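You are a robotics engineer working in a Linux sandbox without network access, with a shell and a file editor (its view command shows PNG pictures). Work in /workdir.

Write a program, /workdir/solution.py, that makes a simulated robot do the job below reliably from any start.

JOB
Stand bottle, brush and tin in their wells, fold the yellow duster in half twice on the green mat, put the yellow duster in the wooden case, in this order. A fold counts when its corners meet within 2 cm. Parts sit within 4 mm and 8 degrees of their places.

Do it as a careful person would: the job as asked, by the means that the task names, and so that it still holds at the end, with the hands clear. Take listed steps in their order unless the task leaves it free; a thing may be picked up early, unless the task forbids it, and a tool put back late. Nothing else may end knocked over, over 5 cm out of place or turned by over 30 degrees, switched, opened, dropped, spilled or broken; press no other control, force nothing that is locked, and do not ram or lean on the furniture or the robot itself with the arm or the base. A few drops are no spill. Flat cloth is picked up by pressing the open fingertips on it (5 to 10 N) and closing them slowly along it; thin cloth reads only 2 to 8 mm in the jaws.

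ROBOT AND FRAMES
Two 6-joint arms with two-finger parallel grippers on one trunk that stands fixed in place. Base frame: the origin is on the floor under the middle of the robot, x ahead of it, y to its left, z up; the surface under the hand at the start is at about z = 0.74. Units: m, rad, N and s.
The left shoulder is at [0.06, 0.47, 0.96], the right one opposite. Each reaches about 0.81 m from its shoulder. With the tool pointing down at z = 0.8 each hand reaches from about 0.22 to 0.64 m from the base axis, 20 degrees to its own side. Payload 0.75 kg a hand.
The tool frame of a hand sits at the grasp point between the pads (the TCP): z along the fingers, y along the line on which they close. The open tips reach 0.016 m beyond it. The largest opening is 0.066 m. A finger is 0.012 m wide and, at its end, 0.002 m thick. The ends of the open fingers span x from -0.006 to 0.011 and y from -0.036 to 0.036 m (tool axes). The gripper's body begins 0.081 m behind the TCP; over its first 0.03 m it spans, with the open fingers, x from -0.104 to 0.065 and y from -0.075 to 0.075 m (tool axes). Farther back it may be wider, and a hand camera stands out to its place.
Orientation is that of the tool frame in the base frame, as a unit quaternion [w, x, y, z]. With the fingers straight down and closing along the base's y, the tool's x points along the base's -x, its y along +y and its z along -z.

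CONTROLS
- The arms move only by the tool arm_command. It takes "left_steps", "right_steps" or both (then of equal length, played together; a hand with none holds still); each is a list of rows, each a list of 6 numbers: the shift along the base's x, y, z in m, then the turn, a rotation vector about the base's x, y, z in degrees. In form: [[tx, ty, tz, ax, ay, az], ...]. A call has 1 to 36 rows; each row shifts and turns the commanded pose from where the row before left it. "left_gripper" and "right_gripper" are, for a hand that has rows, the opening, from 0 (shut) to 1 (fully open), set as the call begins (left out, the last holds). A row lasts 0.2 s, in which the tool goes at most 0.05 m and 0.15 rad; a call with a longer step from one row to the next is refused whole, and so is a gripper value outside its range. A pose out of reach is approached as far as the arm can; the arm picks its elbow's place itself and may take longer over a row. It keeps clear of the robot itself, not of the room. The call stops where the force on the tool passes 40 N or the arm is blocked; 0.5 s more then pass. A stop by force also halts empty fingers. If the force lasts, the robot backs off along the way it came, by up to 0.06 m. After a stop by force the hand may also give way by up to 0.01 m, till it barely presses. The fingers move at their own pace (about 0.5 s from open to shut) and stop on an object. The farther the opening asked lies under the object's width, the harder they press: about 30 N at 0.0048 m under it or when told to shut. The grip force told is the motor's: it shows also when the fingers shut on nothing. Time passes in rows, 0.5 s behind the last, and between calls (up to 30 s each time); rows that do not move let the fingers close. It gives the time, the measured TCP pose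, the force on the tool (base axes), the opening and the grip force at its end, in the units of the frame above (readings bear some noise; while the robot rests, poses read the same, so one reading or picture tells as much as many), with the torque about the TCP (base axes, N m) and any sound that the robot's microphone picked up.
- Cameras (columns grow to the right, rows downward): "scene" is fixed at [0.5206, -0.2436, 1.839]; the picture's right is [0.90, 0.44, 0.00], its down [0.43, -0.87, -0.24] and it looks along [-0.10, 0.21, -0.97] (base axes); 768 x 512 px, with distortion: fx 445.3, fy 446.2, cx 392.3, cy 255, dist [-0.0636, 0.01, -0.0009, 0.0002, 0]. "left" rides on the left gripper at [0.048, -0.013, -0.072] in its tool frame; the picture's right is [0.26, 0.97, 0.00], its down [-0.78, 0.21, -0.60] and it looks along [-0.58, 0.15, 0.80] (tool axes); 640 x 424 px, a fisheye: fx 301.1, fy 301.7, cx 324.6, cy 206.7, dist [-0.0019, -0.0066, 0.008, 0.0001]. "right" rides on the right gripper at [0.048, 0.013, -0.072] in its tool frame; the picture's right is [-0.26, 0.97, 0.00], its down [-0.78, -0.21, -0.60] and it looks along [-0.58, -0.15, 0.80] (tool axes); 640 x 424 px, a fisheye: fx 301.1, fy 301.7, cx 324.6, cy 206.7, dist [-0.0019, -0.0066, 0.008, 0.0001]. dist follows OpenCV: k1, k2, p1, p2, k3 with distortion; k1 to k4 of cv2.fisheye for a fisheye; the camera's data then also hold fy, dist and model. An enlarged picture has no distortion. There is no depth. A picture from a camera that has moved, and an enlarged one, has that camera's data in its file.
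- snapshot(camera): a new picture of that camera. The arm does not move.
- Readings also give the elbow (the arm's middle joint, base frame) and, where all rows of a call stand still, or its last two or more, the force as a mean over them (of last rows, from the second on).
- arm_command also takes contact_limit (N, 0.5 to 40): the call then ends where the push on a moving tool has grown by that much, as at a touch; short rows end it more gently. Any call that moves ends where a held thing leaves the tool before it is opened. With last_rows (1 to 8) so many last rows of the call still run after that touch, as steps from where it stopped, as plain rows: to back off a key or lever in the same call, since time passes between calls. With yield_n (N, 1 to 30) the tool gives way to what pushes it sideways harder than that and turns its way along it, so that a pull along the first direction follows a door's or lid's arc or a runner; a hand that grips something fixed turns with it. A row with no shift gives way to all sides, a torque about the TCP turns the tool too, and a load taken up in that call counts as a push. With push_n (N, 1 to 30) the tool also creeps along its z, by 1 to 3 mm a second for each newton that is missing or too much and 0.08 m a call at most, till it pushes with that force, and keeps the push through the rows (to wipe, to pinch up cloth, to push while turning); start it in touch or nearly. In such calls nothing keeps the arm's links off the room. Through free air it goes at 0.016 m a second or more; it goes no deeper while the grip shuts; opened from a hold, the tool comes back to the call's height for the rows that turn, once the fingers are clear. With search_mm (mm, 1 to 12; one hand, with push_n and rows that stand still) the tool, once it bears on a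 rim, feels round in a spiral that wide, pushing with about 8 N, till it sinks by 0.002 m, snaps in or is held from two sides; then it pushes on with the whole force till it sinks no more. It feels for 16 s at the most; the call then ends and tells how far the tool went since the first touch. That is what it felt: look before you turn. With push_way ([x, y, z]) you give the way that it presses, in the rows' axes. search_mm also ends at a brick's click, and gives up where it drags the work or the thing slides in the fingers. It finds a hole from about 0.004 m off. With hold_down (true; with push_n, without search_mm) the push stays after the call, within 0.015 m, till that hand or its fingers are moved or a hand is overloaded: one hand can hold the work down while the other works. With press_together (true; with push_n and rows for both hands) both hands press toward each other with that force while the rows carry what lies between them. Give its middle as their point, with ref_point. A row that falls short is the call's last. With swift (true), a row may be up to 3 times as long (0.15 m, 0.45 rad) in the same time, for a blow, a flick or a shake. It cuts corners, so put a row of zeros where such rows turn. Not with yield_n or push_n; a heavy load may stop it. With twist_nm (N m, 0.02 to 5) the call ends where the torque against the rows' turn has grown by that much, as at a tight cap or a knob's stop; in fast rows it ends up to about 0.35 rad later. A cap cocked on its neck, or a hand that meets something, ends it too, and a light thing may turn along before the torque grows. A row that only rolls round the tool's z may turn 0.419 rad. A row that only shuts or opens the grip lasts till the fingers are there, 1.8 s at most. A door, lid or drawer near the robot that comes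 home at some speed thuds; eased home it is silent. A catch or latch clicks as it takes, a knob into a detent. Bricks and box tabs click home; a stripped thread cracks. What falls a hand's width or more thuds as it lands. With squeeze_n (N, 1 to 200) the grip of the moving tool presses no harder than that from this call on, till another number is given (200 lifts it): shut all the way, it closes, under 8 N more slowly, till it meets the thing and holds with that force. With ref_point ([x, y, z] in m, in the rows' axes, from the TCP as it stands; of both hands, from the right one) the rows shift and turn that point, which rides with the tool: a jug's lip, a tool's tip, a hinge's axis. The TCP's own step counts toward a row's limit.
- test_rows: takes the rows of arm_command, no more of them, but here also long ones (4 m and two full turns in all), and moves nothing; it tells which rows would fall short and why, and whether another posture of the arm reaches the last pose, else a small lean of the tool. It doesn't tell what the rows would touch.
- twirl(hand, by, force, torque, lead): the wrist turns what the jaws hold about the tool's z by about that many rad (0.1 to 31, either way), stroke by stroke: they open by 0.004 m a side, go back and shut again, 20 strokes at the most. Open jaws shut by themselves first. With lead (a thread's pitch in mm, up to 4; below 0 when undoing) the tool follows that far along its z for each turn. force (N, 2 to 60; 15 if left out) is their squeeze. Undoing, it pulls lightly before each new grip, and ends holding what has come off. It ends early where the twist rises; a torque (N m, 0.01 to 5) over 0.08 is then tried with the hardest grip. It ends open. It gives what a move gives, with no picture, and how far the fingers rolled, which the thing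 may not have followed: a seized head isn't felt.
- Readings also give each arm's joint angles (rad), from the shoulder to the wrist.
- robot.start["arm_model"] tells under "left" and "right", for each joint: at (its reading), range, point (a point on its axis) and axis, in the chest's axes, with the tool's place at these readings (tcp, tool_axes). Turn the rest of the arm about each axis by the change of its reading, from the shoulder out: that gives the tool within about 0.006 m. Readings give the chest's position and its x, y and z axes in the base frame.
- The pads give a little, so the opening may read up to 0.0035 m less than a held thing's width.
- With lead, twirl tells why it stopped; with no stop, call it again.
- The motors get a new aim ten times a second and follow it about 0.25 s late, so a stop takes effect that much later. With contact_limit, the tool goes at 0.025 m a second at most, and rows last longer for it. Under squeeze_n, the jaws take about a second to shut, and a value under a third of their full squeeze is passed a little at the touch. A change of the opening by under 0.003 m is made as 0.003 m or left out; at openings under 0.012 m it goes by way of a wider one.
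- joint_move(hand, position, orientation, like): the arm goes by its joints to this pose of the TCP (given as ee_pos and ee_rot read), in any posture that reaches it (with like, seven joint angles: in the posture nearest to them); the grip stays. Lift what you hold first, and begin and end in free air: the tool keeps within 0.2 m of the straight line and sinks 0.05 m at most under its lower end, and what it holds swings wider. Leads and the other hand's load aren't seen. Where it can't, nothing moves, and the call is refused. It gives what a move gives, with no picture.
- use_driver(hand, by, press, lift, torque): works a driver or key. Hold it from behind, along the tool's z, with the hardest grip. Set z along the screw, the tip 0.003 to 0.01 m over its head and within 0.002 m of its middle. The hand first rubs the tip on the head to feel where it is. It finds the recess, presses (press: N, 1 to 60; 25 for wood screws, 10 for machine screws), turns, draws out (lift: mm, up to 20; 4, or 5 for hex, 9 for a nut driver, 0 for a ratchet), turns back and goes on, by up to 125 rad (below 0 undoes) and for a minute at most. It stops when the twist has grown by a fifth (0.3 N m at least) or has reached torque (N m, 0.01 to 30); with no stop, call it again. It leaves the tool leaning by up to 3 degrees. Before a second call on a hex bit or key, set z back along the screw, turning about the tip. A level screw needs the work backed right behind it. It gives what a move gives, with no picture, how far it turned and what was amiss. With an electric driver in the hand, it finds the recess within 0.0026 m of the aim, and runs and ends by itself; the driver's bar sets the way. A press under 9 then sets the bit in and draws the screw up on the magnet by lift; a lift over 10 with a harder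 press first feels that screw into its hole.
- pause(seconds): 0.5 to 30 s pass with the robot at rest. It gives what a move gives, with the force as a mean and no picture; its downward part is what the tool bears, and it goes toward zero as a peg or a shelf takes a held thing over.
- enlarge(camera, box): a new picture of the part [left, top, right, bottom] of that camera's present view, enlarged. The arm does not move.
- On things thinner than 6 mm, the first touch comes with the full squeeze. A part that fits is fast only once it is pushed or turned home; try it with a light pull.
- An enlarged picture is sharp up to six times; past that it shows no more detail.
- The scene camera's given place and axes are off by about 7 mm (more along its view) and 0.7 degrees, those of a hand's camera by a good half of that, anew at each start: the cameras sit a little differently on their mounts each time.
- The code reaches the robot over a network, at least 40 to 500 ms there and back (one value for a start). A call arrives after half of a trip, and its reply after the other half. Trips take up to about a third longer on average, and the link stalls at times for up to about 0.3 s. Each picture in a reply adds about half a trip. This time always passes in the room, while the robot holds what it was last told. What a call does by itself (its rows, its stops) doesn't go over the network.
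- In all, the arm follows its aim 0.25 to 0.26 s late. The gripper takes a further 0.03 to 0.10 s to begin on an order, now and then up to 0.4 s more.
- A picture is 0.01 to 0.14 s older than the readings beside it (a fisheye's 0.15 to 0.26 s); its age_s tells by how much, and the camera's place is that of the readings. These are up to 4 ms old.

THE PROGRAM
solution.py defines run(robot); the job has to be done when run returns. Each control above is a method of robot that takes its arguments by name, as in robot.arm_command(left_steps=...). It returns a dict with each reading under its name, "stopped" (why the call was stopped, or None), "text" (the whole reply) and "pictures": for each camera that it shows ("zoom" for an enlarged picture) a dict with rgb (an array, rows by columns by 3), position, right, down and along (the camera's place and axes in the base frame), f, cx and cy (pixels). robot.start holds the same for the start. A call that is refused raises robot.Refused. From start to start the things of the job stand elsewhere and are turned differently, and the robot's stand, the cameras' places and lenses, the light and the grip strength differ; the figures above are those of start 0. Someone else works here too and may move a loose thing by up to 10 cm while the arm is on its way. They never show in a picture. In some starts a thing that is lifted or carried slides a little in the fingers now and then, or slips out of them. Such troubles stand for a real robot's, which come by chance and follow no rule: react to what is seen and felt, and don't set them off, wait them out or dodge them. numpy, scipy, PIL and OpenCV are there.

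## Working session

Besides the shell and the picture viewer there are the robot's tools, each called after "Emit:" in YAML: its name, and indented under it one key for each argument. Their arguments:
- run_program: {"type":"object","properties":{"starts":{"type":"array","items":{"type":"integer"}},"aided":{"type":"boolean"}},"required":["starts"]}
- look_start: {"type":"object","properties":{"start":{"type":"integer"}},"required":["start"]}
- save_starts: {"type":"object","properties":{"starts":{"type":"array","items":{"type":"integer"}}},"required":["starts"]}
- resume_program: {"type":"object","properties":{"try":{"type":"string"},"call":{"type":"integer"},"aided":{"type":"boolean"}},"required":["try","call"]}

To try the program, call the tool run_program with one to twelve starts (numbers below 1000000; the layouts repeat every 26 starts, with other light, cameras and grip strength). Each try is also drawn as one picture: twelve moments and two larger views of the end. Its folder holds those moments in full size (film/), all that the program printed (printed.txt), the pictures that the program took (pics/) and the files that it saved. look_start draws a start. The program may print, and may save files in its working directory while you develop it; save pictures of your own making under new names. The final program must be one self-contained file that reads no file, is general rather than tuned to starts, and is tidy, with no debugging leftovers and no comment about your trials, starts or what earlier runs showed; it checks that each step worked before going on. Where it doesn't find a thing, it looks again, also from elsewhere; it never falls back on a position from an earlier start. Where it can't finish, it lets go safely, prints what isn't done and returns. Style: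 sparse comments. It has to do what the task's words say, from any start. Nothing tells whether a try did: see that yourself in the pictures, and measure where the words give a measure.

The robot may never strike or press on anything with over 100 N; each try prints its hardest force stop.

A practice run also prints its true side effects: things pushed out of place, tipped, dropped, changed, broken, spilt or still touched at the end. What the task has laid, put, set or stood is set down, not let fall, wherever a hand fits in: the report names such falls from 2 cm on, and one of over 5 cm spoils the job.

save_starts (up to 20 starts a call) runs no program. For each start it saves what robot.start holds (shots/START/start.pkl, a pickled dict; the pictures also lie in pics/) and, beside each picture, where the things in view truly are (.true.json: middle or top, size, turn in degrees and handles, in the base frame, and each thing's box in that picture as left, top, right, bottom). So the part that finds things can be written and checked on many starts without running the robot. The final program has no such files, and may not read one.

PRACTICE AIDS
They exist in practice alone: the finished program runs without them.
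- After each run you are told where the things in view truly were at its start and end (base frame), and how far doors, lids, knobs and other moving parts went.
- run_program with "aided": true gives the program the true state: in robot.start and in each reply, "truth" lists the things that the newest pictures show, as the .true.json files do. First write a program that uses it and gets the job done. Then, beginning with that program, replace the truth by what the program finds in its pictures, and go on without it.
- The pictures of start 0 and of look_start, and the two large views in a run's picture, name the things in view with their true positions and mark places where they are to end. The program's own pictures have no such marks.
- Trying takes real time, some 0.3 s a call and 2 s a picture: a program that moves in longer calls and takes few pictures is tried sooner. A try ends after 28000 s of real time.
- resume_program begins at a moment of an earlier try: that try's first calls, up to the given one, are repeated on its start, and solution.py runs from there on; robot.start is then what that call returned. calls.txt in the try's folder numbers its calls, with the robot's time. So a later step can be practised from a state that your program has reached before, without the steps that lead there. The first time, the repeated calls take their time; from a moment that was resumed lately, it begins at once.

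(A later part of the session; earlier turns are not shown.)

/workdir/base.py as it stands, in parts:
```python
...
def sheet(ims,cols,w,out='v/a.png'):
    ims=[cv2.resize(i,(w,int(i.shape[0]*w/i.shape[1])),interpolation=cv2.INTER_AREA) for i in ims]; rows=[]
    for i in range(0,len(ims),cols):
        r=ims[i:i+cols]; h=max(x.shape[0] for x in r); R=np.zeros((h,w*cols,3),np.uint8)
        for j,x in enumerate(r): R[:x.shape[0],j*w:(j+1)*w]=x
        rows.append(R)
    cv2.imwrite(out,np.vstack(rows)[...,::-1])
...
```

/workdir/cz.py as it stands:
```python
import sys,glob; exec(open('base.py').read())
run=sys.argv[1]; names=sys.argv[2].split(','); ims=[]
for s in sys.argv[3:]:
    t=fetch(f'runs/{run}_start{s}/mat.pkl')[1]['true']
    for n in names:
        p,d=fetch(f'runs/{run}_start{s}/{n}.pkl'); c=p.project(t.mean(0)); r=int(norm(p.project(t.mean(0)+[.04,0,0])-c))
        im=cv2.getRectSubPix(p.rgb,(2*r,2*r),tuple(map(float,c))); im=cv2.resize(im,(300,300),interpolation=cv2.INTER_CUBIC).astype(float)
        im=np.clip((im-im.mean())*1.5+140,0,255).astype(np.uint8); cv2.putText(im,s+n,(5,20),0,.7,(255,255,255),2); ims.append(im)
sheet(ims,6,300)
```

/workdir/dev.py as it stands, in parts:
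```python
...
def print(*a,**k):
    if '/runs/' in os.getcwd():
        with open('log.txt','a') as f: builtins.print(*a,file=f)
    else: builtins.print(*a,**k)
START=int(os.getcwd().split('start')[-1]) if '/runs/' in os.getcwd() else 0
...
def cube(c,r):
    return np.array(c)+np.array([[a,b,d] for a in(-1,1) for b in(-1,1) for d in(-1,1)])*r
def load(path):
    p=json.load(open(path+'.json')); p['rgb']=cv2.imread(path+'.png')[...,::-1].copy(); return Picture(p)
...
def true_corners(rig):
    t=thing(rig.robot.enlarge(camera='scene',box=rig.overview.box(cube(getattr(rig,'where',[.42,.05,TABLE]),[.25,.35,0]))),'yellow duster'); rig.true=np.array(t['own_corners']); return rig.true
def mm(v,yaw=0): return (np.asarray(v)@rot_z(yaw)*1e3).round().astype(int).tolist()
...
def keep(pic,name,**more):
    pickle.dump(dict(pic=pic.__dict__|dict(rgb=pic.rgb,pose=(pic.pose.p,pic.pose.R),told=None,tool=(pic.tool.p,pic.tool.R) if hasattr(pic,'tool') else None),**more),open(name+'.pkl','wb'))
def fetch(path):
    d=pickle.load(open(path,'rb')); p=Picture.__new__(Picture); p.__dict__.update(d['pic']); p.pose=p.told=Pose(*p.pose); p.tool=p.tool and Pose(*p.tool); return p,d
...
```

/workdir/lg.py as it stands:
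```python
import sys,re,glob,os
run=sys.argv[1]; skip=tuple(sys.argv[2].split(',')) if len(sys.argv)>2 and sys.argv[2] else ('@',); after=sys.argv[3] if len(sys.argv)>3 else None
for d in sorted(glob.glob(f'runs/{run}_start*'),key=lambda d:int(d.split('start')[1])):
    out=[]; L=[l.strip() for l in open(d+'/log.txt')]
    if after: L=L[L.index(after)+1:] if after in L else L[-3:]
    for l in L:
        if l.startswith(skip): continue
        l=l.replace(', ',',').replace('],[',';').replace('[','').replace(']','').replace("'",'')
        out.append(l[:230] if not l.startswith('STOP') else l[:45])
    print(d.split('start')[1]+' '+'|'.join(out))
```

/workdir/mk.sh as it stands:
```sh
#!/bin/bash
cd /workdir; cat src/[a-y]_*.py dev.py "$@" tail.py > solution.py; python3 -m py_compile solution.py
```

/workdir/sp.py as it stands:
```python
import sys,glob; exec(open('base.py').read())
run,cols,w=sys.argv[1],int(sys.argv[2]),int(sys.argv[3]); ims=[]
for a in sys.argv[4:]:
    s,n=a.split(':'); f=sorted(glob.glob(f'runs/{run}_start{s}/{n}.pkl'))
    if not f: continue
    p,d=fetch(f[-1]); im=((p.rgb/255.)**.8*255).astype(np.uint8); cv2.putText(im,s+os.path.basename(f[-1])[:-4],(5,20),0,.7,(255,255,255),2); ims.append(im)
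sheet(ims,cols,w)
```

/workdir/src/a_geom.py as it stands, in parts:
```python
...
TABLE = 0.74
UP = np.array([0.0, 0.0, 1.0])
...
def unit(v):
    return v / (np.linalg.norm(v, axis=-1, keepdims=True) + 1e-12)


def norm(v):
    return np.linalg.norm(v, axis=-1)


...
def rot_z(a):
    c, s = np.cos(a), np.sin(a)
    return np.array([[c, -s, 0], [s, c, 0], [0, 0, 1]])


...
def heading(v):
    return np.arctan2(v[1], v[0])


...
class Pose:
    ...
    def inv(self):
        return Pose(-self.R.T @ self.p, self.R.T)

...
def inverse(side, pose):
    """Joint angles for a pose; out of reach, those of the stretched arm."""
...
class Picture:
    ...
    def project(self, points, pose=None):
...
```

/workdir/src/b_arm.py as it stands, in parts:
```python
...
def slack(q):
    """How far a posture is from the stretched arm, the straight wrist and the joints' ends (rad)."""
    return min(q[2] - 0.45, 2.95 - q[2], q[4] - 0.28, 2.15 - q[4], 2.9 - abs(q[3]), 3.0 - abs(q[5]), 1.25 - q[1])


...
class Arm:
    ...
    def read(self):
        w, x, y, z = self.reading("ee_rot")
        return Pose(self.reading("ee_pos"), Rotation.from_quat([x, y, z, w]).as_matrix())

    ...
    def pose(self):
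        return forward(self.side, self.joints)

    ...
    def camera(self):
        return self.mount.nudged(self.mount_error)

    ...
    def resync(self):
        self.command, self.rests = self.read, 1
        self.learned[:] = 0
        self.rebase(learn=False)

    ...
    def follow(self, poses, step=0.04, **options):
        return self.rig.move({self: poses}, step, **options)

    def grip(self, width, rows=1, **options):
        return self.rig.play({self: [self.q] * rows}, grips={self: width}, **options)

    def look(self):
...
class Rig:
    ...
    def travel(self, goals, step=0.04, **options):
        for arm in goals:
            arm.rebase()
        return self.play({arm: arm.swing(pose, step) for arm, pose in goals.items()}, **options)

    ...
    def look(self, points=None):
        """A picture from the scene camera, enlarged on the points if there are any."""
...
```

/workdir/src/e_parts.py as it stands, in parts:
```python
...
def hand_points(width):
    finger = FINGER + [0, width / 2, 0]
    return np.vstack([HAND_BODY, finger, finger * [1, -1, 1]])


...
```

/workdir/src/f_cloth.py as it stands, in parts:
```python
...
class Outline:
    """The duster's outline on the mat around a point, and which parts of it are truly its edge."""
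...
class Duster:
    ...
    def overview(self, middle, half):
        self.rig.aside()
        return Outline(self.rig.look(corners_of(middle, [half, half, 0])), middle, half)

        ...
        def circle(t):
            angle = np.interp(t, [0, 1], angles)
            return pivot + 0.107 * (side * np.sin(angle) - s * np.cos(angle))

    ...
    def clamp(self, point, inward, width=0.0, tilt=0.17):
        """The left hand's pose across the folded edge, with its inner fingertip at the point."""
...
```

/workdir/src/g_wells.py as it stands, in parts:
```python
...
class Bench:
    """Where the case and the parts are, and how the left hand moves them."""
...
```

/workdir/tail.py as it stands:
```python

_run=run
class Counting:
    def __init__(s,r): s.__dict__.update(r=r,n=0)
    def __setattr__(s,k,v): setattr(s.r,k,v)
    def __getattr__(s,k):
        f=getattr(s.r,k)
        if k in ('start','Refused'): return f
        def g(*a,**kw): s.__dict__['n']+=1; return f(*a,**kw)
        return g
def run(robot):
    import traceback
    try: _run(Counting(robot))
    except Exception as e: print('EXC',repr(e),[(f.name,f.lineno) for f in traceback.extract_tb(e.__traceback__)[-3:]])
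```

View /workdir/v/a.png

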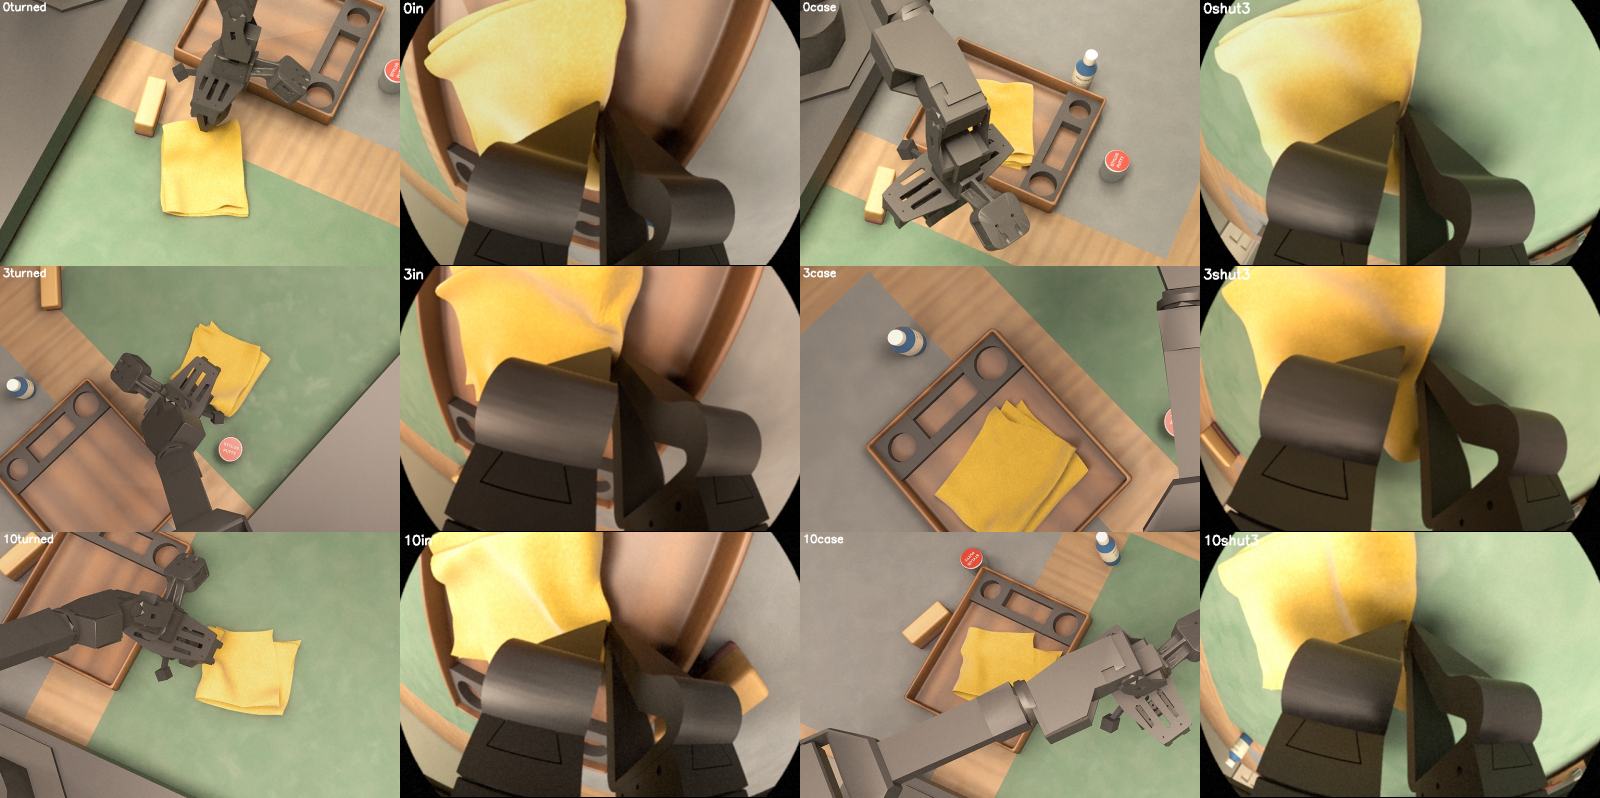

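```bash
cd /workdir && cat e36.py; for s in 0 2 3 10 22 28; do cat runs/079_start$s/marks.txt; echo; done; ls runs/079_start0 | head -40; tail -3 runs/079_start0/calls.txt
cat > rs.py <<'E'
def resumed(robot):
    d=pickle.load(open(f'/workdir/cache/{START}.pkl','rb')); now=robot.start; robot.start=d['start']; rig=Rig(robot); robot.start=now
    rig.state=robot.pause(seconds=.5)
    for a,(o,m,p,R) in zip(rig.arms,d['arms']):
        a.offsets,a.mount_error,a.mount=o,m,Pose(p,R); a.resync()
    rig.overview.pose=Pose(*d['view']); return rig
def aim_at(arm,eye,target,roll=0):
    along=unit(target-eye); best=None
    for r in np.linspace(-np.pi,np.pi,25):
        right=unit(np.cross(along,UP)); R=np.array([right,np.cross(along,right),along]).T@rot_z(r)
        P=Pose(eye,R)@arm.camera.inv(); sc=min(slack(inverse(arm.side,P)),.2)-.05*abs(r)+min(0,(P@hand_points(.066))[:,2].min()-TABLE-.03)*20
        if best is None or sc>best[0]: best=sc,P
    return best[1]
E
cat > e38.py <<'E'
def run(robot):
    rig=resumed(robot); d=Duster(rig); L,R=rig.arms; b=Bench(rig,Pose([.40,.52,TABLE])); rig.where=[.45,.3,TABLE]
    way=np.array([0,1.,0]); middle=np.array([.37,.52,TABLE])
    rig.travel({R:aim_at(R,np.array([.40,.1,TABLE+.13]),np.array([.37,.42,TABLE+.02]))},rest=1)
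    def rel(tag):
        k=true_corners(rig); print(tag,mm(L.tip-middle),[mm(x-L.tip) for x in k],[round(norm(x-L.tip)*1e3) for x in k],'%.1f'%(L.width*1e3)); keep(rig.look(cube(L.tip-way*.05,[.1,.1,0])),'s'+tag)
    rel('0')
    for i,(ahead,high,lean) in enumerate([(-0.12, 0.06, 0.45),(-.08,.06,.45),(-.04,.06,.45), (0.0, 0.06, 0.45),(.025,.052,.4), (0.045, 0.045, 0.35), (0.056, 0.016, 0.2)]):
        L.follow([d.clamp(middle+way*ahead+UP*high,-way,0,lean)],.015,holding=True,rest=1); rel(str(i+1))
    L.grip(0.018, 5); rel('8')
    L.follow([L.aim + UP * 0.02, L.aim + UP * 0.09], 0.01); rel('9')
E
./mk.sh rs.py e38.py
```

```text
def run(robot):
    rig,case,_=restore(robot,f'/workdir/cache/{START}.pkl'); L,R=rig.arms; d=Duster(rig); d.V=VV
    b=Bench(rig,Pose([.41,.38,TABLE])); b.parts=[]; b.see_case()
    yaw,k=d.overview(np.array([.45,0.02,TABLE]),.22).box(.72)
    G,s,v=d.second_fold(k[0],k[1]); m=G+(v-s)*.065
    o=d.overview(m,.12); gaps(rig,'MAT',heading(s),ALL); keep(rig.look(cube(m,[.11,.11,0])),'mat',true=rig.true)
    yaw,k=o.box(heading(s)); rig.where=[.45,.2,TABLE]
    d.stow((k[0]+k[1])/2,flat(yaw),b.case); rig.park(); keep(rig.look(cube(b.case.p,[.17,.17,0])),'case')
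VV=0
h1:41 e1:44 up2:64 held:72 e2:76 MAT:88 shut:104 turned:107 in:111 CASE:114 
h1:42 e1:45 up2:64 held:72 e2:76 MAT:88 shut:104 turned:107 in:111 CASE:114 
h1:43 e1:46 up2:67 held:75 e2:79 MAT:91 shut:107 turned:110 in:114 CASE:117 
h1:40 e1:43 up2:63 held:71 e2:75 MAT:87 shut:103 turned:106 in:110 CASE:113 
h1:42 e1:45 up2:65 held:73 e2:77 MAT:89 shut:105 turned:108 in:112 CASE:115 
h1:41 e1:44 up2:63 held:71 e2:75 MAT:87 shut:103 turned:106 in:110 CASE:113 
before20.pkl
before3.pkl
belowl.pkl
belowr.pkl
calls.txt
case.pkl
e2.pkl
film
film.png
held.pkl
in.pkl
log.txt
marks.txt
mat.pkl
own.pkl
pics
printed.txt
shut3.pkl
solution.py
tgt.pkl
turned.pkl
up20.pkl
114 200.1 s enlarge
115 203.6 s arm_command
116 203.9 s enlarge
```

Emit:
resume_program:
  try: "079_start0"
  call: 107
  aided: true

```text
start 0: the program ran to its end; ended at 221 s after 31 calls; force stops 1, the hardest at 40 N; side effects: none; picture: runs/080_start0/film.png
truly, at the start (base frame, m): fluid bottle middle [0.514, 0.292, 0.782], turned -84.0 degrees; record brush middle [0.303, 0.301, 0.759], turned 68.0 degrees; putty tin middle [0.591, 0.306, 0.757], turned -131.0 degrees; yellow duster middle [0.525, -0.204, 0.74], its own corners [[0.407, -0.043, 0.741], [0.382, -0.331, 0.741], [0.634, -0.359, 0.741], [0.659, -0.071, 0.743]], 100% lying open; green mat top [0.435, -0.03, 0.74], turned 90.0 degrees; wooden case top [0.496, 0.11, 0.745], turned -90.0 degrees; wooden case middle [0.525, 0.11, 0.755], turned -90.0 degrees
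truly, at the end (base frame, m): fluid bottle middle [0.464, 0.649, 0.782], turned 42.0 degrees; record brush middle [0.262, 0.329, 0.759], turned 100.0 degrees; putty tin middle [0.569, 0.532, 0.757], turned 90.0 degrees; yellow duster middle [0.371, 0.53, 0.749], its own corners [[0.45, 0.481, 0.756], [0.45, 0.484, 0.759], [0.449, 0.499, 0.756], [0.439, 0.473, 0.746]], 27% lying open; green mat top [0.435, -0.03, 0.74], turned 90.0 degrees; wooden case top [0.354, 0.529, 0.745], turned -91.0 degrees; wooden case middle [0.383, 0.529, 0.755], turned -91.0 degrees
```

```bash
cd /workdir && cat runs/080_start0/log.txt | tr -d ' '; python3 sp.py 080 5 320 0:s0 0:s1 0:s2 0:s3 0:s4 0:s5 0:s6 0:s7 0:s8 0:s9
```

```text
0[-7,-213,42][[99,-69,-36],[98,-66,-34],[92,-59,-33],[90,-67,-41]][126,123,114,119]1.9
1[7,-122,68][[92,-55,-64],[91,-55,-60],[85,-44,-57],[80,-56,-67]][125,122,112,119]1.9
2[0,-80,60][[90,-69,-57],[89,-69,-52],[84,-58,-50],[78,-71,-59]][127,124,114,121]1.9
3[-1,-40,59][[84,-83,-47],[83,-84,-41],[81,-72,-33],[70,-83,-58]][127,125,113,123]1.9
4[0,0,59][[80,-72,-37],[82,-69,-36],[80,-55,-39],[73,-80,-53]][114,113,105,121]1.9
5[1,26,52][[79,-84,-34],[79,-81,-31],[77,-67,-33],[69,-91,-46]][120,117,107,123]1.9
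6[0,45,45][[80,-85,-28],[80,-82,-26],[78,-68,-28],[69,-93,-39]][120,118,107,122]1.9
7[2,56,17][[78,-95,-1],[78,-92,2],[76,-77,-1],[67,-103,-11]][123,121,109,124]1.9
8[0,56,13][[80,-95,3],[80,-92,6],[79,-77,3],[69,-103,-7]][124,122,110,124]17.8
9[-1,56,105][[81,-95,-89],[81,-92,-86],[80,-77,-89],[70,-103,-99]][153,150,142,159]17.8
```

View /workdir/v/a.png

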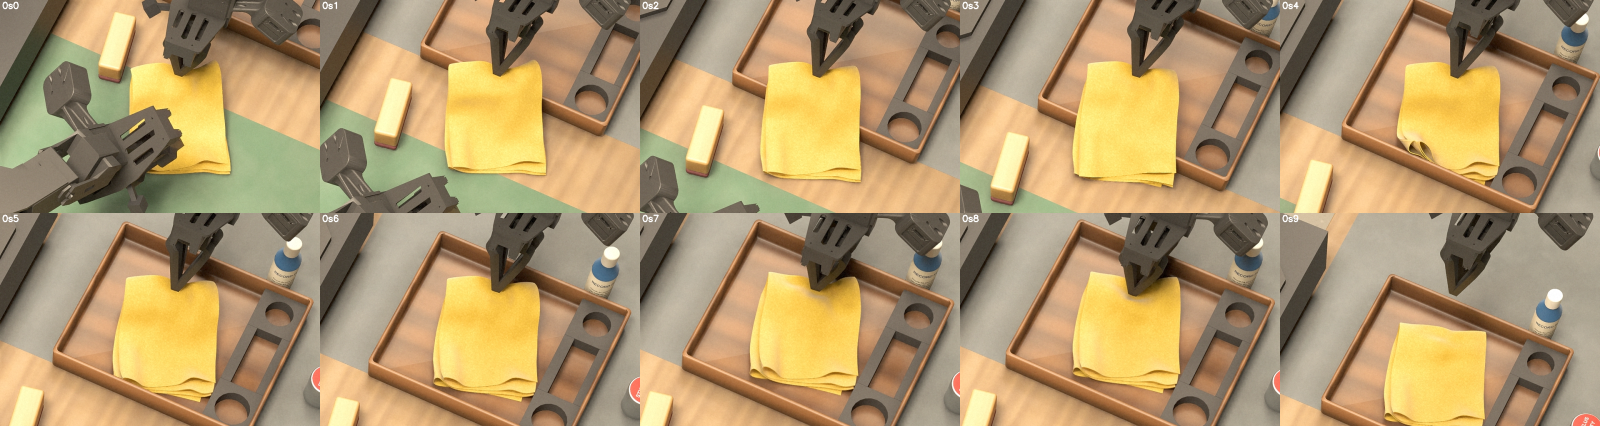

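```bash
cd /workdir && python3 lg.py 079 wall,case,at,off,moved,land,astride,scoop,G,STOP,below,own,tip,shut,turned,in,CASE,4,3,6; cat old/cm.py | head -30
```

```text
0 V 0|h1 6,-4,17;7,9,5|e1 6,0,14;-5,14,0|stair 14,5,0|dep 21,-3|up2 0.00 0,1,-8|held 0,6,11;-30,-30,45;-24,-25,47 max 46/62|e2 0,5,11;-2,0,21;-6,-4,19 max 11/21|MAT 1,9,5;-2,8,10;-6,2,8 max 10/13|43,-45
2 V 0|h1 5,-1,16;5,11,21|e1 3,1,5;-3,12,6|stair 12,3,6|dep 23,0|up2 0.00 -2,3,-8|held 7,2,6;-28,-29,49;-20,-22,47 max 47/64|e2 7,2,6;-3,4,16;-6,-3,10 max 14/17|MAT 8,2,1;-3,9,5;-7,4,6 max 15/16|33,-62
3 V 1|h1 2,-5,12;14,15,19|e1 4,1,9;2,11,5|stair 11,-1,5|dep 24,2|up2 0.00 1,0,-6|held 8,-3,8;-28,-24,55;-21,-19,55 max 42/66|e2 8,-5,8;-3,6,15;-6,0,12 max 15/17|MAT 8,-3,3;-5,12,2;-9,10,4 max 22/22|34,-63
5 V 0|h1 3,-9,16;2,5,11|e1 -4,-7,11;-9,11,5|stair 10,10,5|dep 21,-1|up2 0.00 -8,1,-6|held -3,5,11;-26,-19,49;-17,-15,45 max 33/59|e2 -1,5,10;9,31,1;2,14,17 max 32/32|MAT -1,7,3;9,36,7;3,21,2 max 37/38|62,-30
10 V 0|h1 -2,-3,13;5,6,6|e1 -3,-1,7;-7,12,0|stair 12,7,0|dep 20,-1|up2 0.00 -5,1,-8|held 4,11,5;-29,-29,50;-21,-21,45 max 53/69|e2 4,10,6;0,-4,19;-12,-9,12 max 25/26|MAT 4,12,4;1,2,12;-13,-4,8 max 23/23|45,-87
13 V 1|h1 5,-4,14;6,9,8|e1 -24,-27,3;12,6,67|out of reach left  0.407 -0.183  0.74  0.007947593923310015|EXC Trouble(a corner of the duster is not where it was seen) (run,1779),(second_fold,1299),(take_layers,1272)
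22 V 1|h1 -2,-5,8;13,17,15|e1 4,1,6;5,15,4|stair 15,-4,4|dep 22,-1|up2 0.00 7,0,-6|held 8,0,7;-25,-26,53;-20,-23,62 max 43/69|e2 7,0,8;-1,-5,24;0,-8,19 max 10/25|MAT 9,0,3;1,5,13;0,-1,8 max 9/14|40,-67
28 V 1|h1 4,-5,12;8,6,2|e1 -2,-7,4;12,1,1|stair 1,-12,1|dep 23,2|up2 0.00 3,-1,-13|held 0,4,4;-28,-25,51;-21,-17,58 max 41/64|e2 -1,5,1;4,21,10;-9,13,7 max 21/23|MAT 0,7,0;3,24,4;-11,20,4 max 25/25|32,-60
def tip_points(R,width=0):
    return np.array([[x,s*width/2,.016] for x in (-.0015,.0085) for s in (-1,1)])@R.T
def on_tips(p,R,width=0):
    t=tip_points(R,width); return Pose(p-np.r_[t.mean(0)[:2],t[:,2].min()],R)
def touch_point(a,width=None):
    P=a.pose; t=tip_points(P.R,a.width if width is None else width); return P.p+np.r_[t.mean(0)[:2],t[:,2].min()]
def nudge(rig,gaps,n=2,rest=1,grips=None,**kw):
    gaps={a:np.r_[g,np.zeros(6-len(g))] for a,g in gaps.items()}
    n=max(n,int(max(max(norm(g[:3])/.04,norm(g[3:])/.12) for g in gaps.values()))+1)
    rows={a.side+'_steps':[list(map(float,np.r_[g[:3],np.degrees(g[3:])]/n))]*n+[[0]*6]*rest for a,g in gaps.items()}
    kw.update({a.side+'_gripper':float(np.clip(w/FULL_OPEN,0,1)) for a,w in (grips or {}).items()})
    rig.state=rig.robot.arm_command(**rows,**kw)
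    for a,g in gaps.items(): a.command=a.command.nudged(g); a.q=inverse(a.side,a.aim.nudged(g))
    if rig.state['stopped']:
        print('STOP',rig.state['stopped'][:70])
        for a in gaps: a.resync()
    return rig.state['stopped']
def land(rig,goals,depth,grips=None):
    for a in goals: a.rebase()
    both(rig,{a:[P+UP*.035,P+UP*.014] for a,P in goals.items()},grips=grips)
    for a in goals: a.rebase()
    both(rig,{a:[P+UP*.012,P+UP*.004] for a,P in goals.items()},.004)
    for a in goals: a.rebase()
    f0={a:a.reading('force')[2] for a in goals}
    nudge(rig,{a:a.pose.gap(P-UP*depth) for a,P in goals.items()},3,2)
    return [round(a.reading('force')[2]-f0[a]) for a in goals]
def lift_off(rig,arms,z=.05):
    for a in arms: a.q=a.joints
    both(rig,{a:[a.aim+UP*.004,a.aim+UP*.012] for a in arms},.004); both(rig,{a:[a.aim+UP*z] for a in arms},.02)
def press_drag(rig,goals,moves,depth):
```

```bash
cd /workdir && python3 cz.py 079 held,e2,mat 0 2 3 5 10 22
```

```text
(no output)
```

View /workdir/v/a.png

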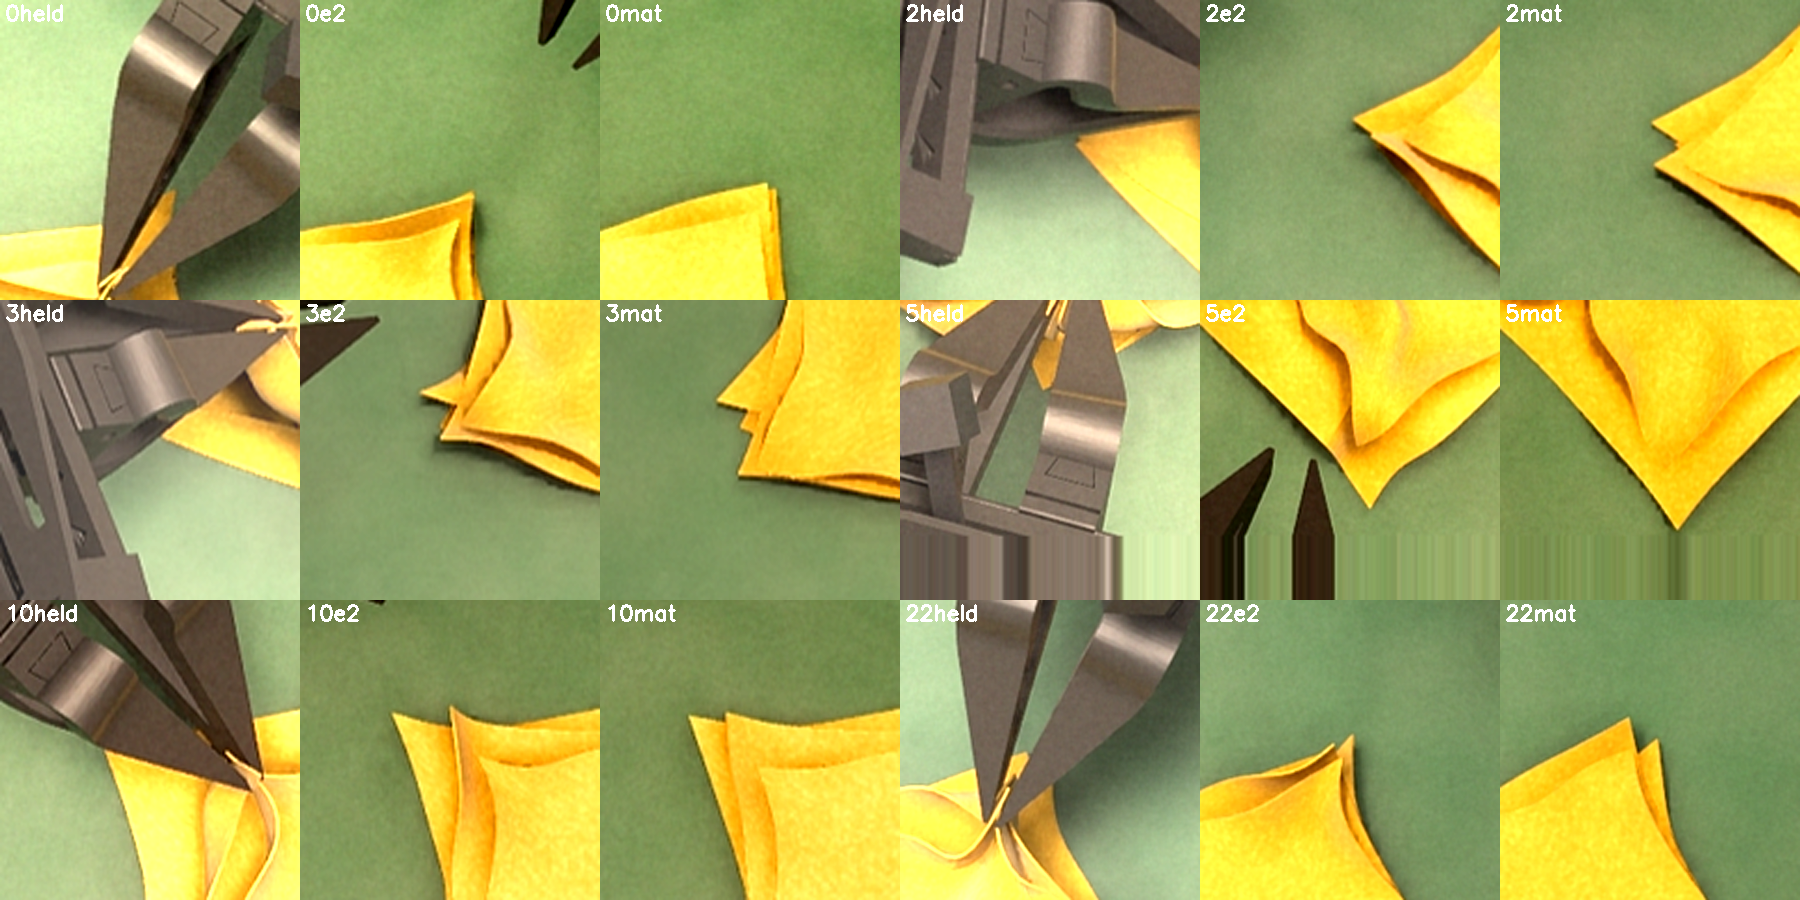

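```bash
cd /workdir && cat > t1.py <<'E'
exec(open('base.py').read())
ims=[]
for s in (0,2,3,5,10,22,28):
    p,d=fetch(f'runs/079_start{s}/own.pkl'); im=p.rgb.copy()
    o=Outline(p,d['target'],.14)
    for q,su in zip(p.project(o.points),o.sure): cv2.circle(im,tuple(int(v) for v in q),1,(0,0,255) if su else (255,0,0),-1)
    cv2.circle(im,tuple(int(v) for v in p.project(d['G'])),4,(255,0,255),1); ims.append(im)
    print(s,mm(d['target']),np.degrees(heading(d['s'])).round(),mm(p.pose.p-d['G'],heading(d['s'])))
sheet(ims,4,450)
E
python3 t1.py
```

```text
0 [536, 174, 740] 33.0 [-23, -15, 126]
2 [553, 154, 740] 28.0 [2, -17, 129]
3 [571, 145, 740] 21.0 [-6, -16, 134]
5 [500, 183, 740] 37.0 [-12, -19, 135]
10 [547, 155, 740] 31.0 [-16, -10, 124]
22 [545, 152, 740] 28.0 [-18, -13, 141]
28 [556, 162, 740] 29.0 [-13, -16, 139]
```

View /workdir/v/a.png

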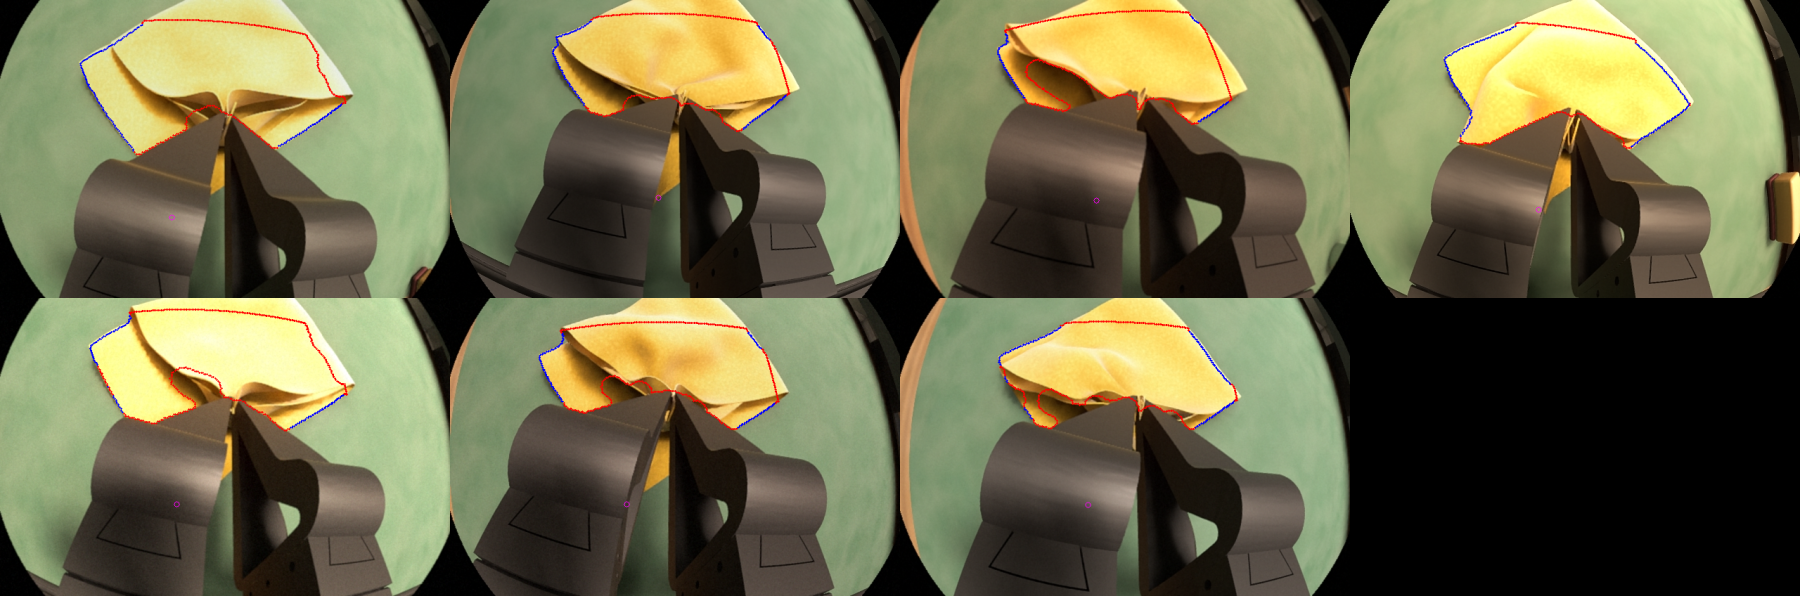

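```bash
cd /workdir && grep -n "" runs/079_start13/log.txt | tr -d ' ' | sed -n 4,16p; cat runs/079_start13/marks.txt; ls runs/079_start13/pics | tr '\n' ' '; sed -n 38,48p runs/079_start13/calls.txt
```

```text
4:astride0.000.14
5:astride0.000.14
6:land['1.0>0.7F12','0.2>0.0F22']
7:STOProw1(righthand):theforceonthetoolpasseditslimitat40N(thereading
8:scoop['1:6.3','0:7.1']
9:at[[24,0],[22,1]]
10:below0.0280-58201[[0,5],[1,2]]
11:off[[1,1,1],[-1,1,2]]
12:h1[[5,-4,14],[6,9,8]]
13:e1[[-24,-27,3],[12,6,67]]
14:moved[[2,-1],[-2,-2]]
15:GTrue[4,-6]
16:outofreachleft[0.407-0.1830.74]0.007947593923310015
h1:40 e1:43 000_left.json 000_left.png 000_right.json 000_right.png 000_scene.json 000_scene.png 005_left.json 005_left.png 019_zoom.json 019_zoom.png 022_zoom.json 022_zoom.png 025_left.json 025_left.png 026_right.json 026_right.png 040_right.json 040_right.png 042_left.json 042_left.png 044_right.json 044_right.png 045_zoom.json 045_zoom.png 051_zoom.json 051_zoom.png 055_zoom.json 055_zoom.png 058_zoom.json 058_zoom.png 061_left.json 061_left.png 062_zoom.json 062_zoom.png 065_left.json 065_left.png 38 79.6 s arm_command
39 81.1 s arm_command
40 81.6 s enlarge
41 84.2 s arm_command
42 86.8 s arm_command
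43 87.2 s enlarge
44 92.2 s arm_command
45 92.7 s enlarge
46 98.5 s arm_command
47 99.1 s snapshot
48 99.8 s enlarge
```

```bash
cd /workdir && python3 -c "
exec(open('base.py').read())
sheet([cv2.imread(f'runs/079_start13/pics/{n}.png')[...,::-1] for n in ('051_zoom','055_zoom','058_zoom')],3,500)"
```

```text
(no output)
```

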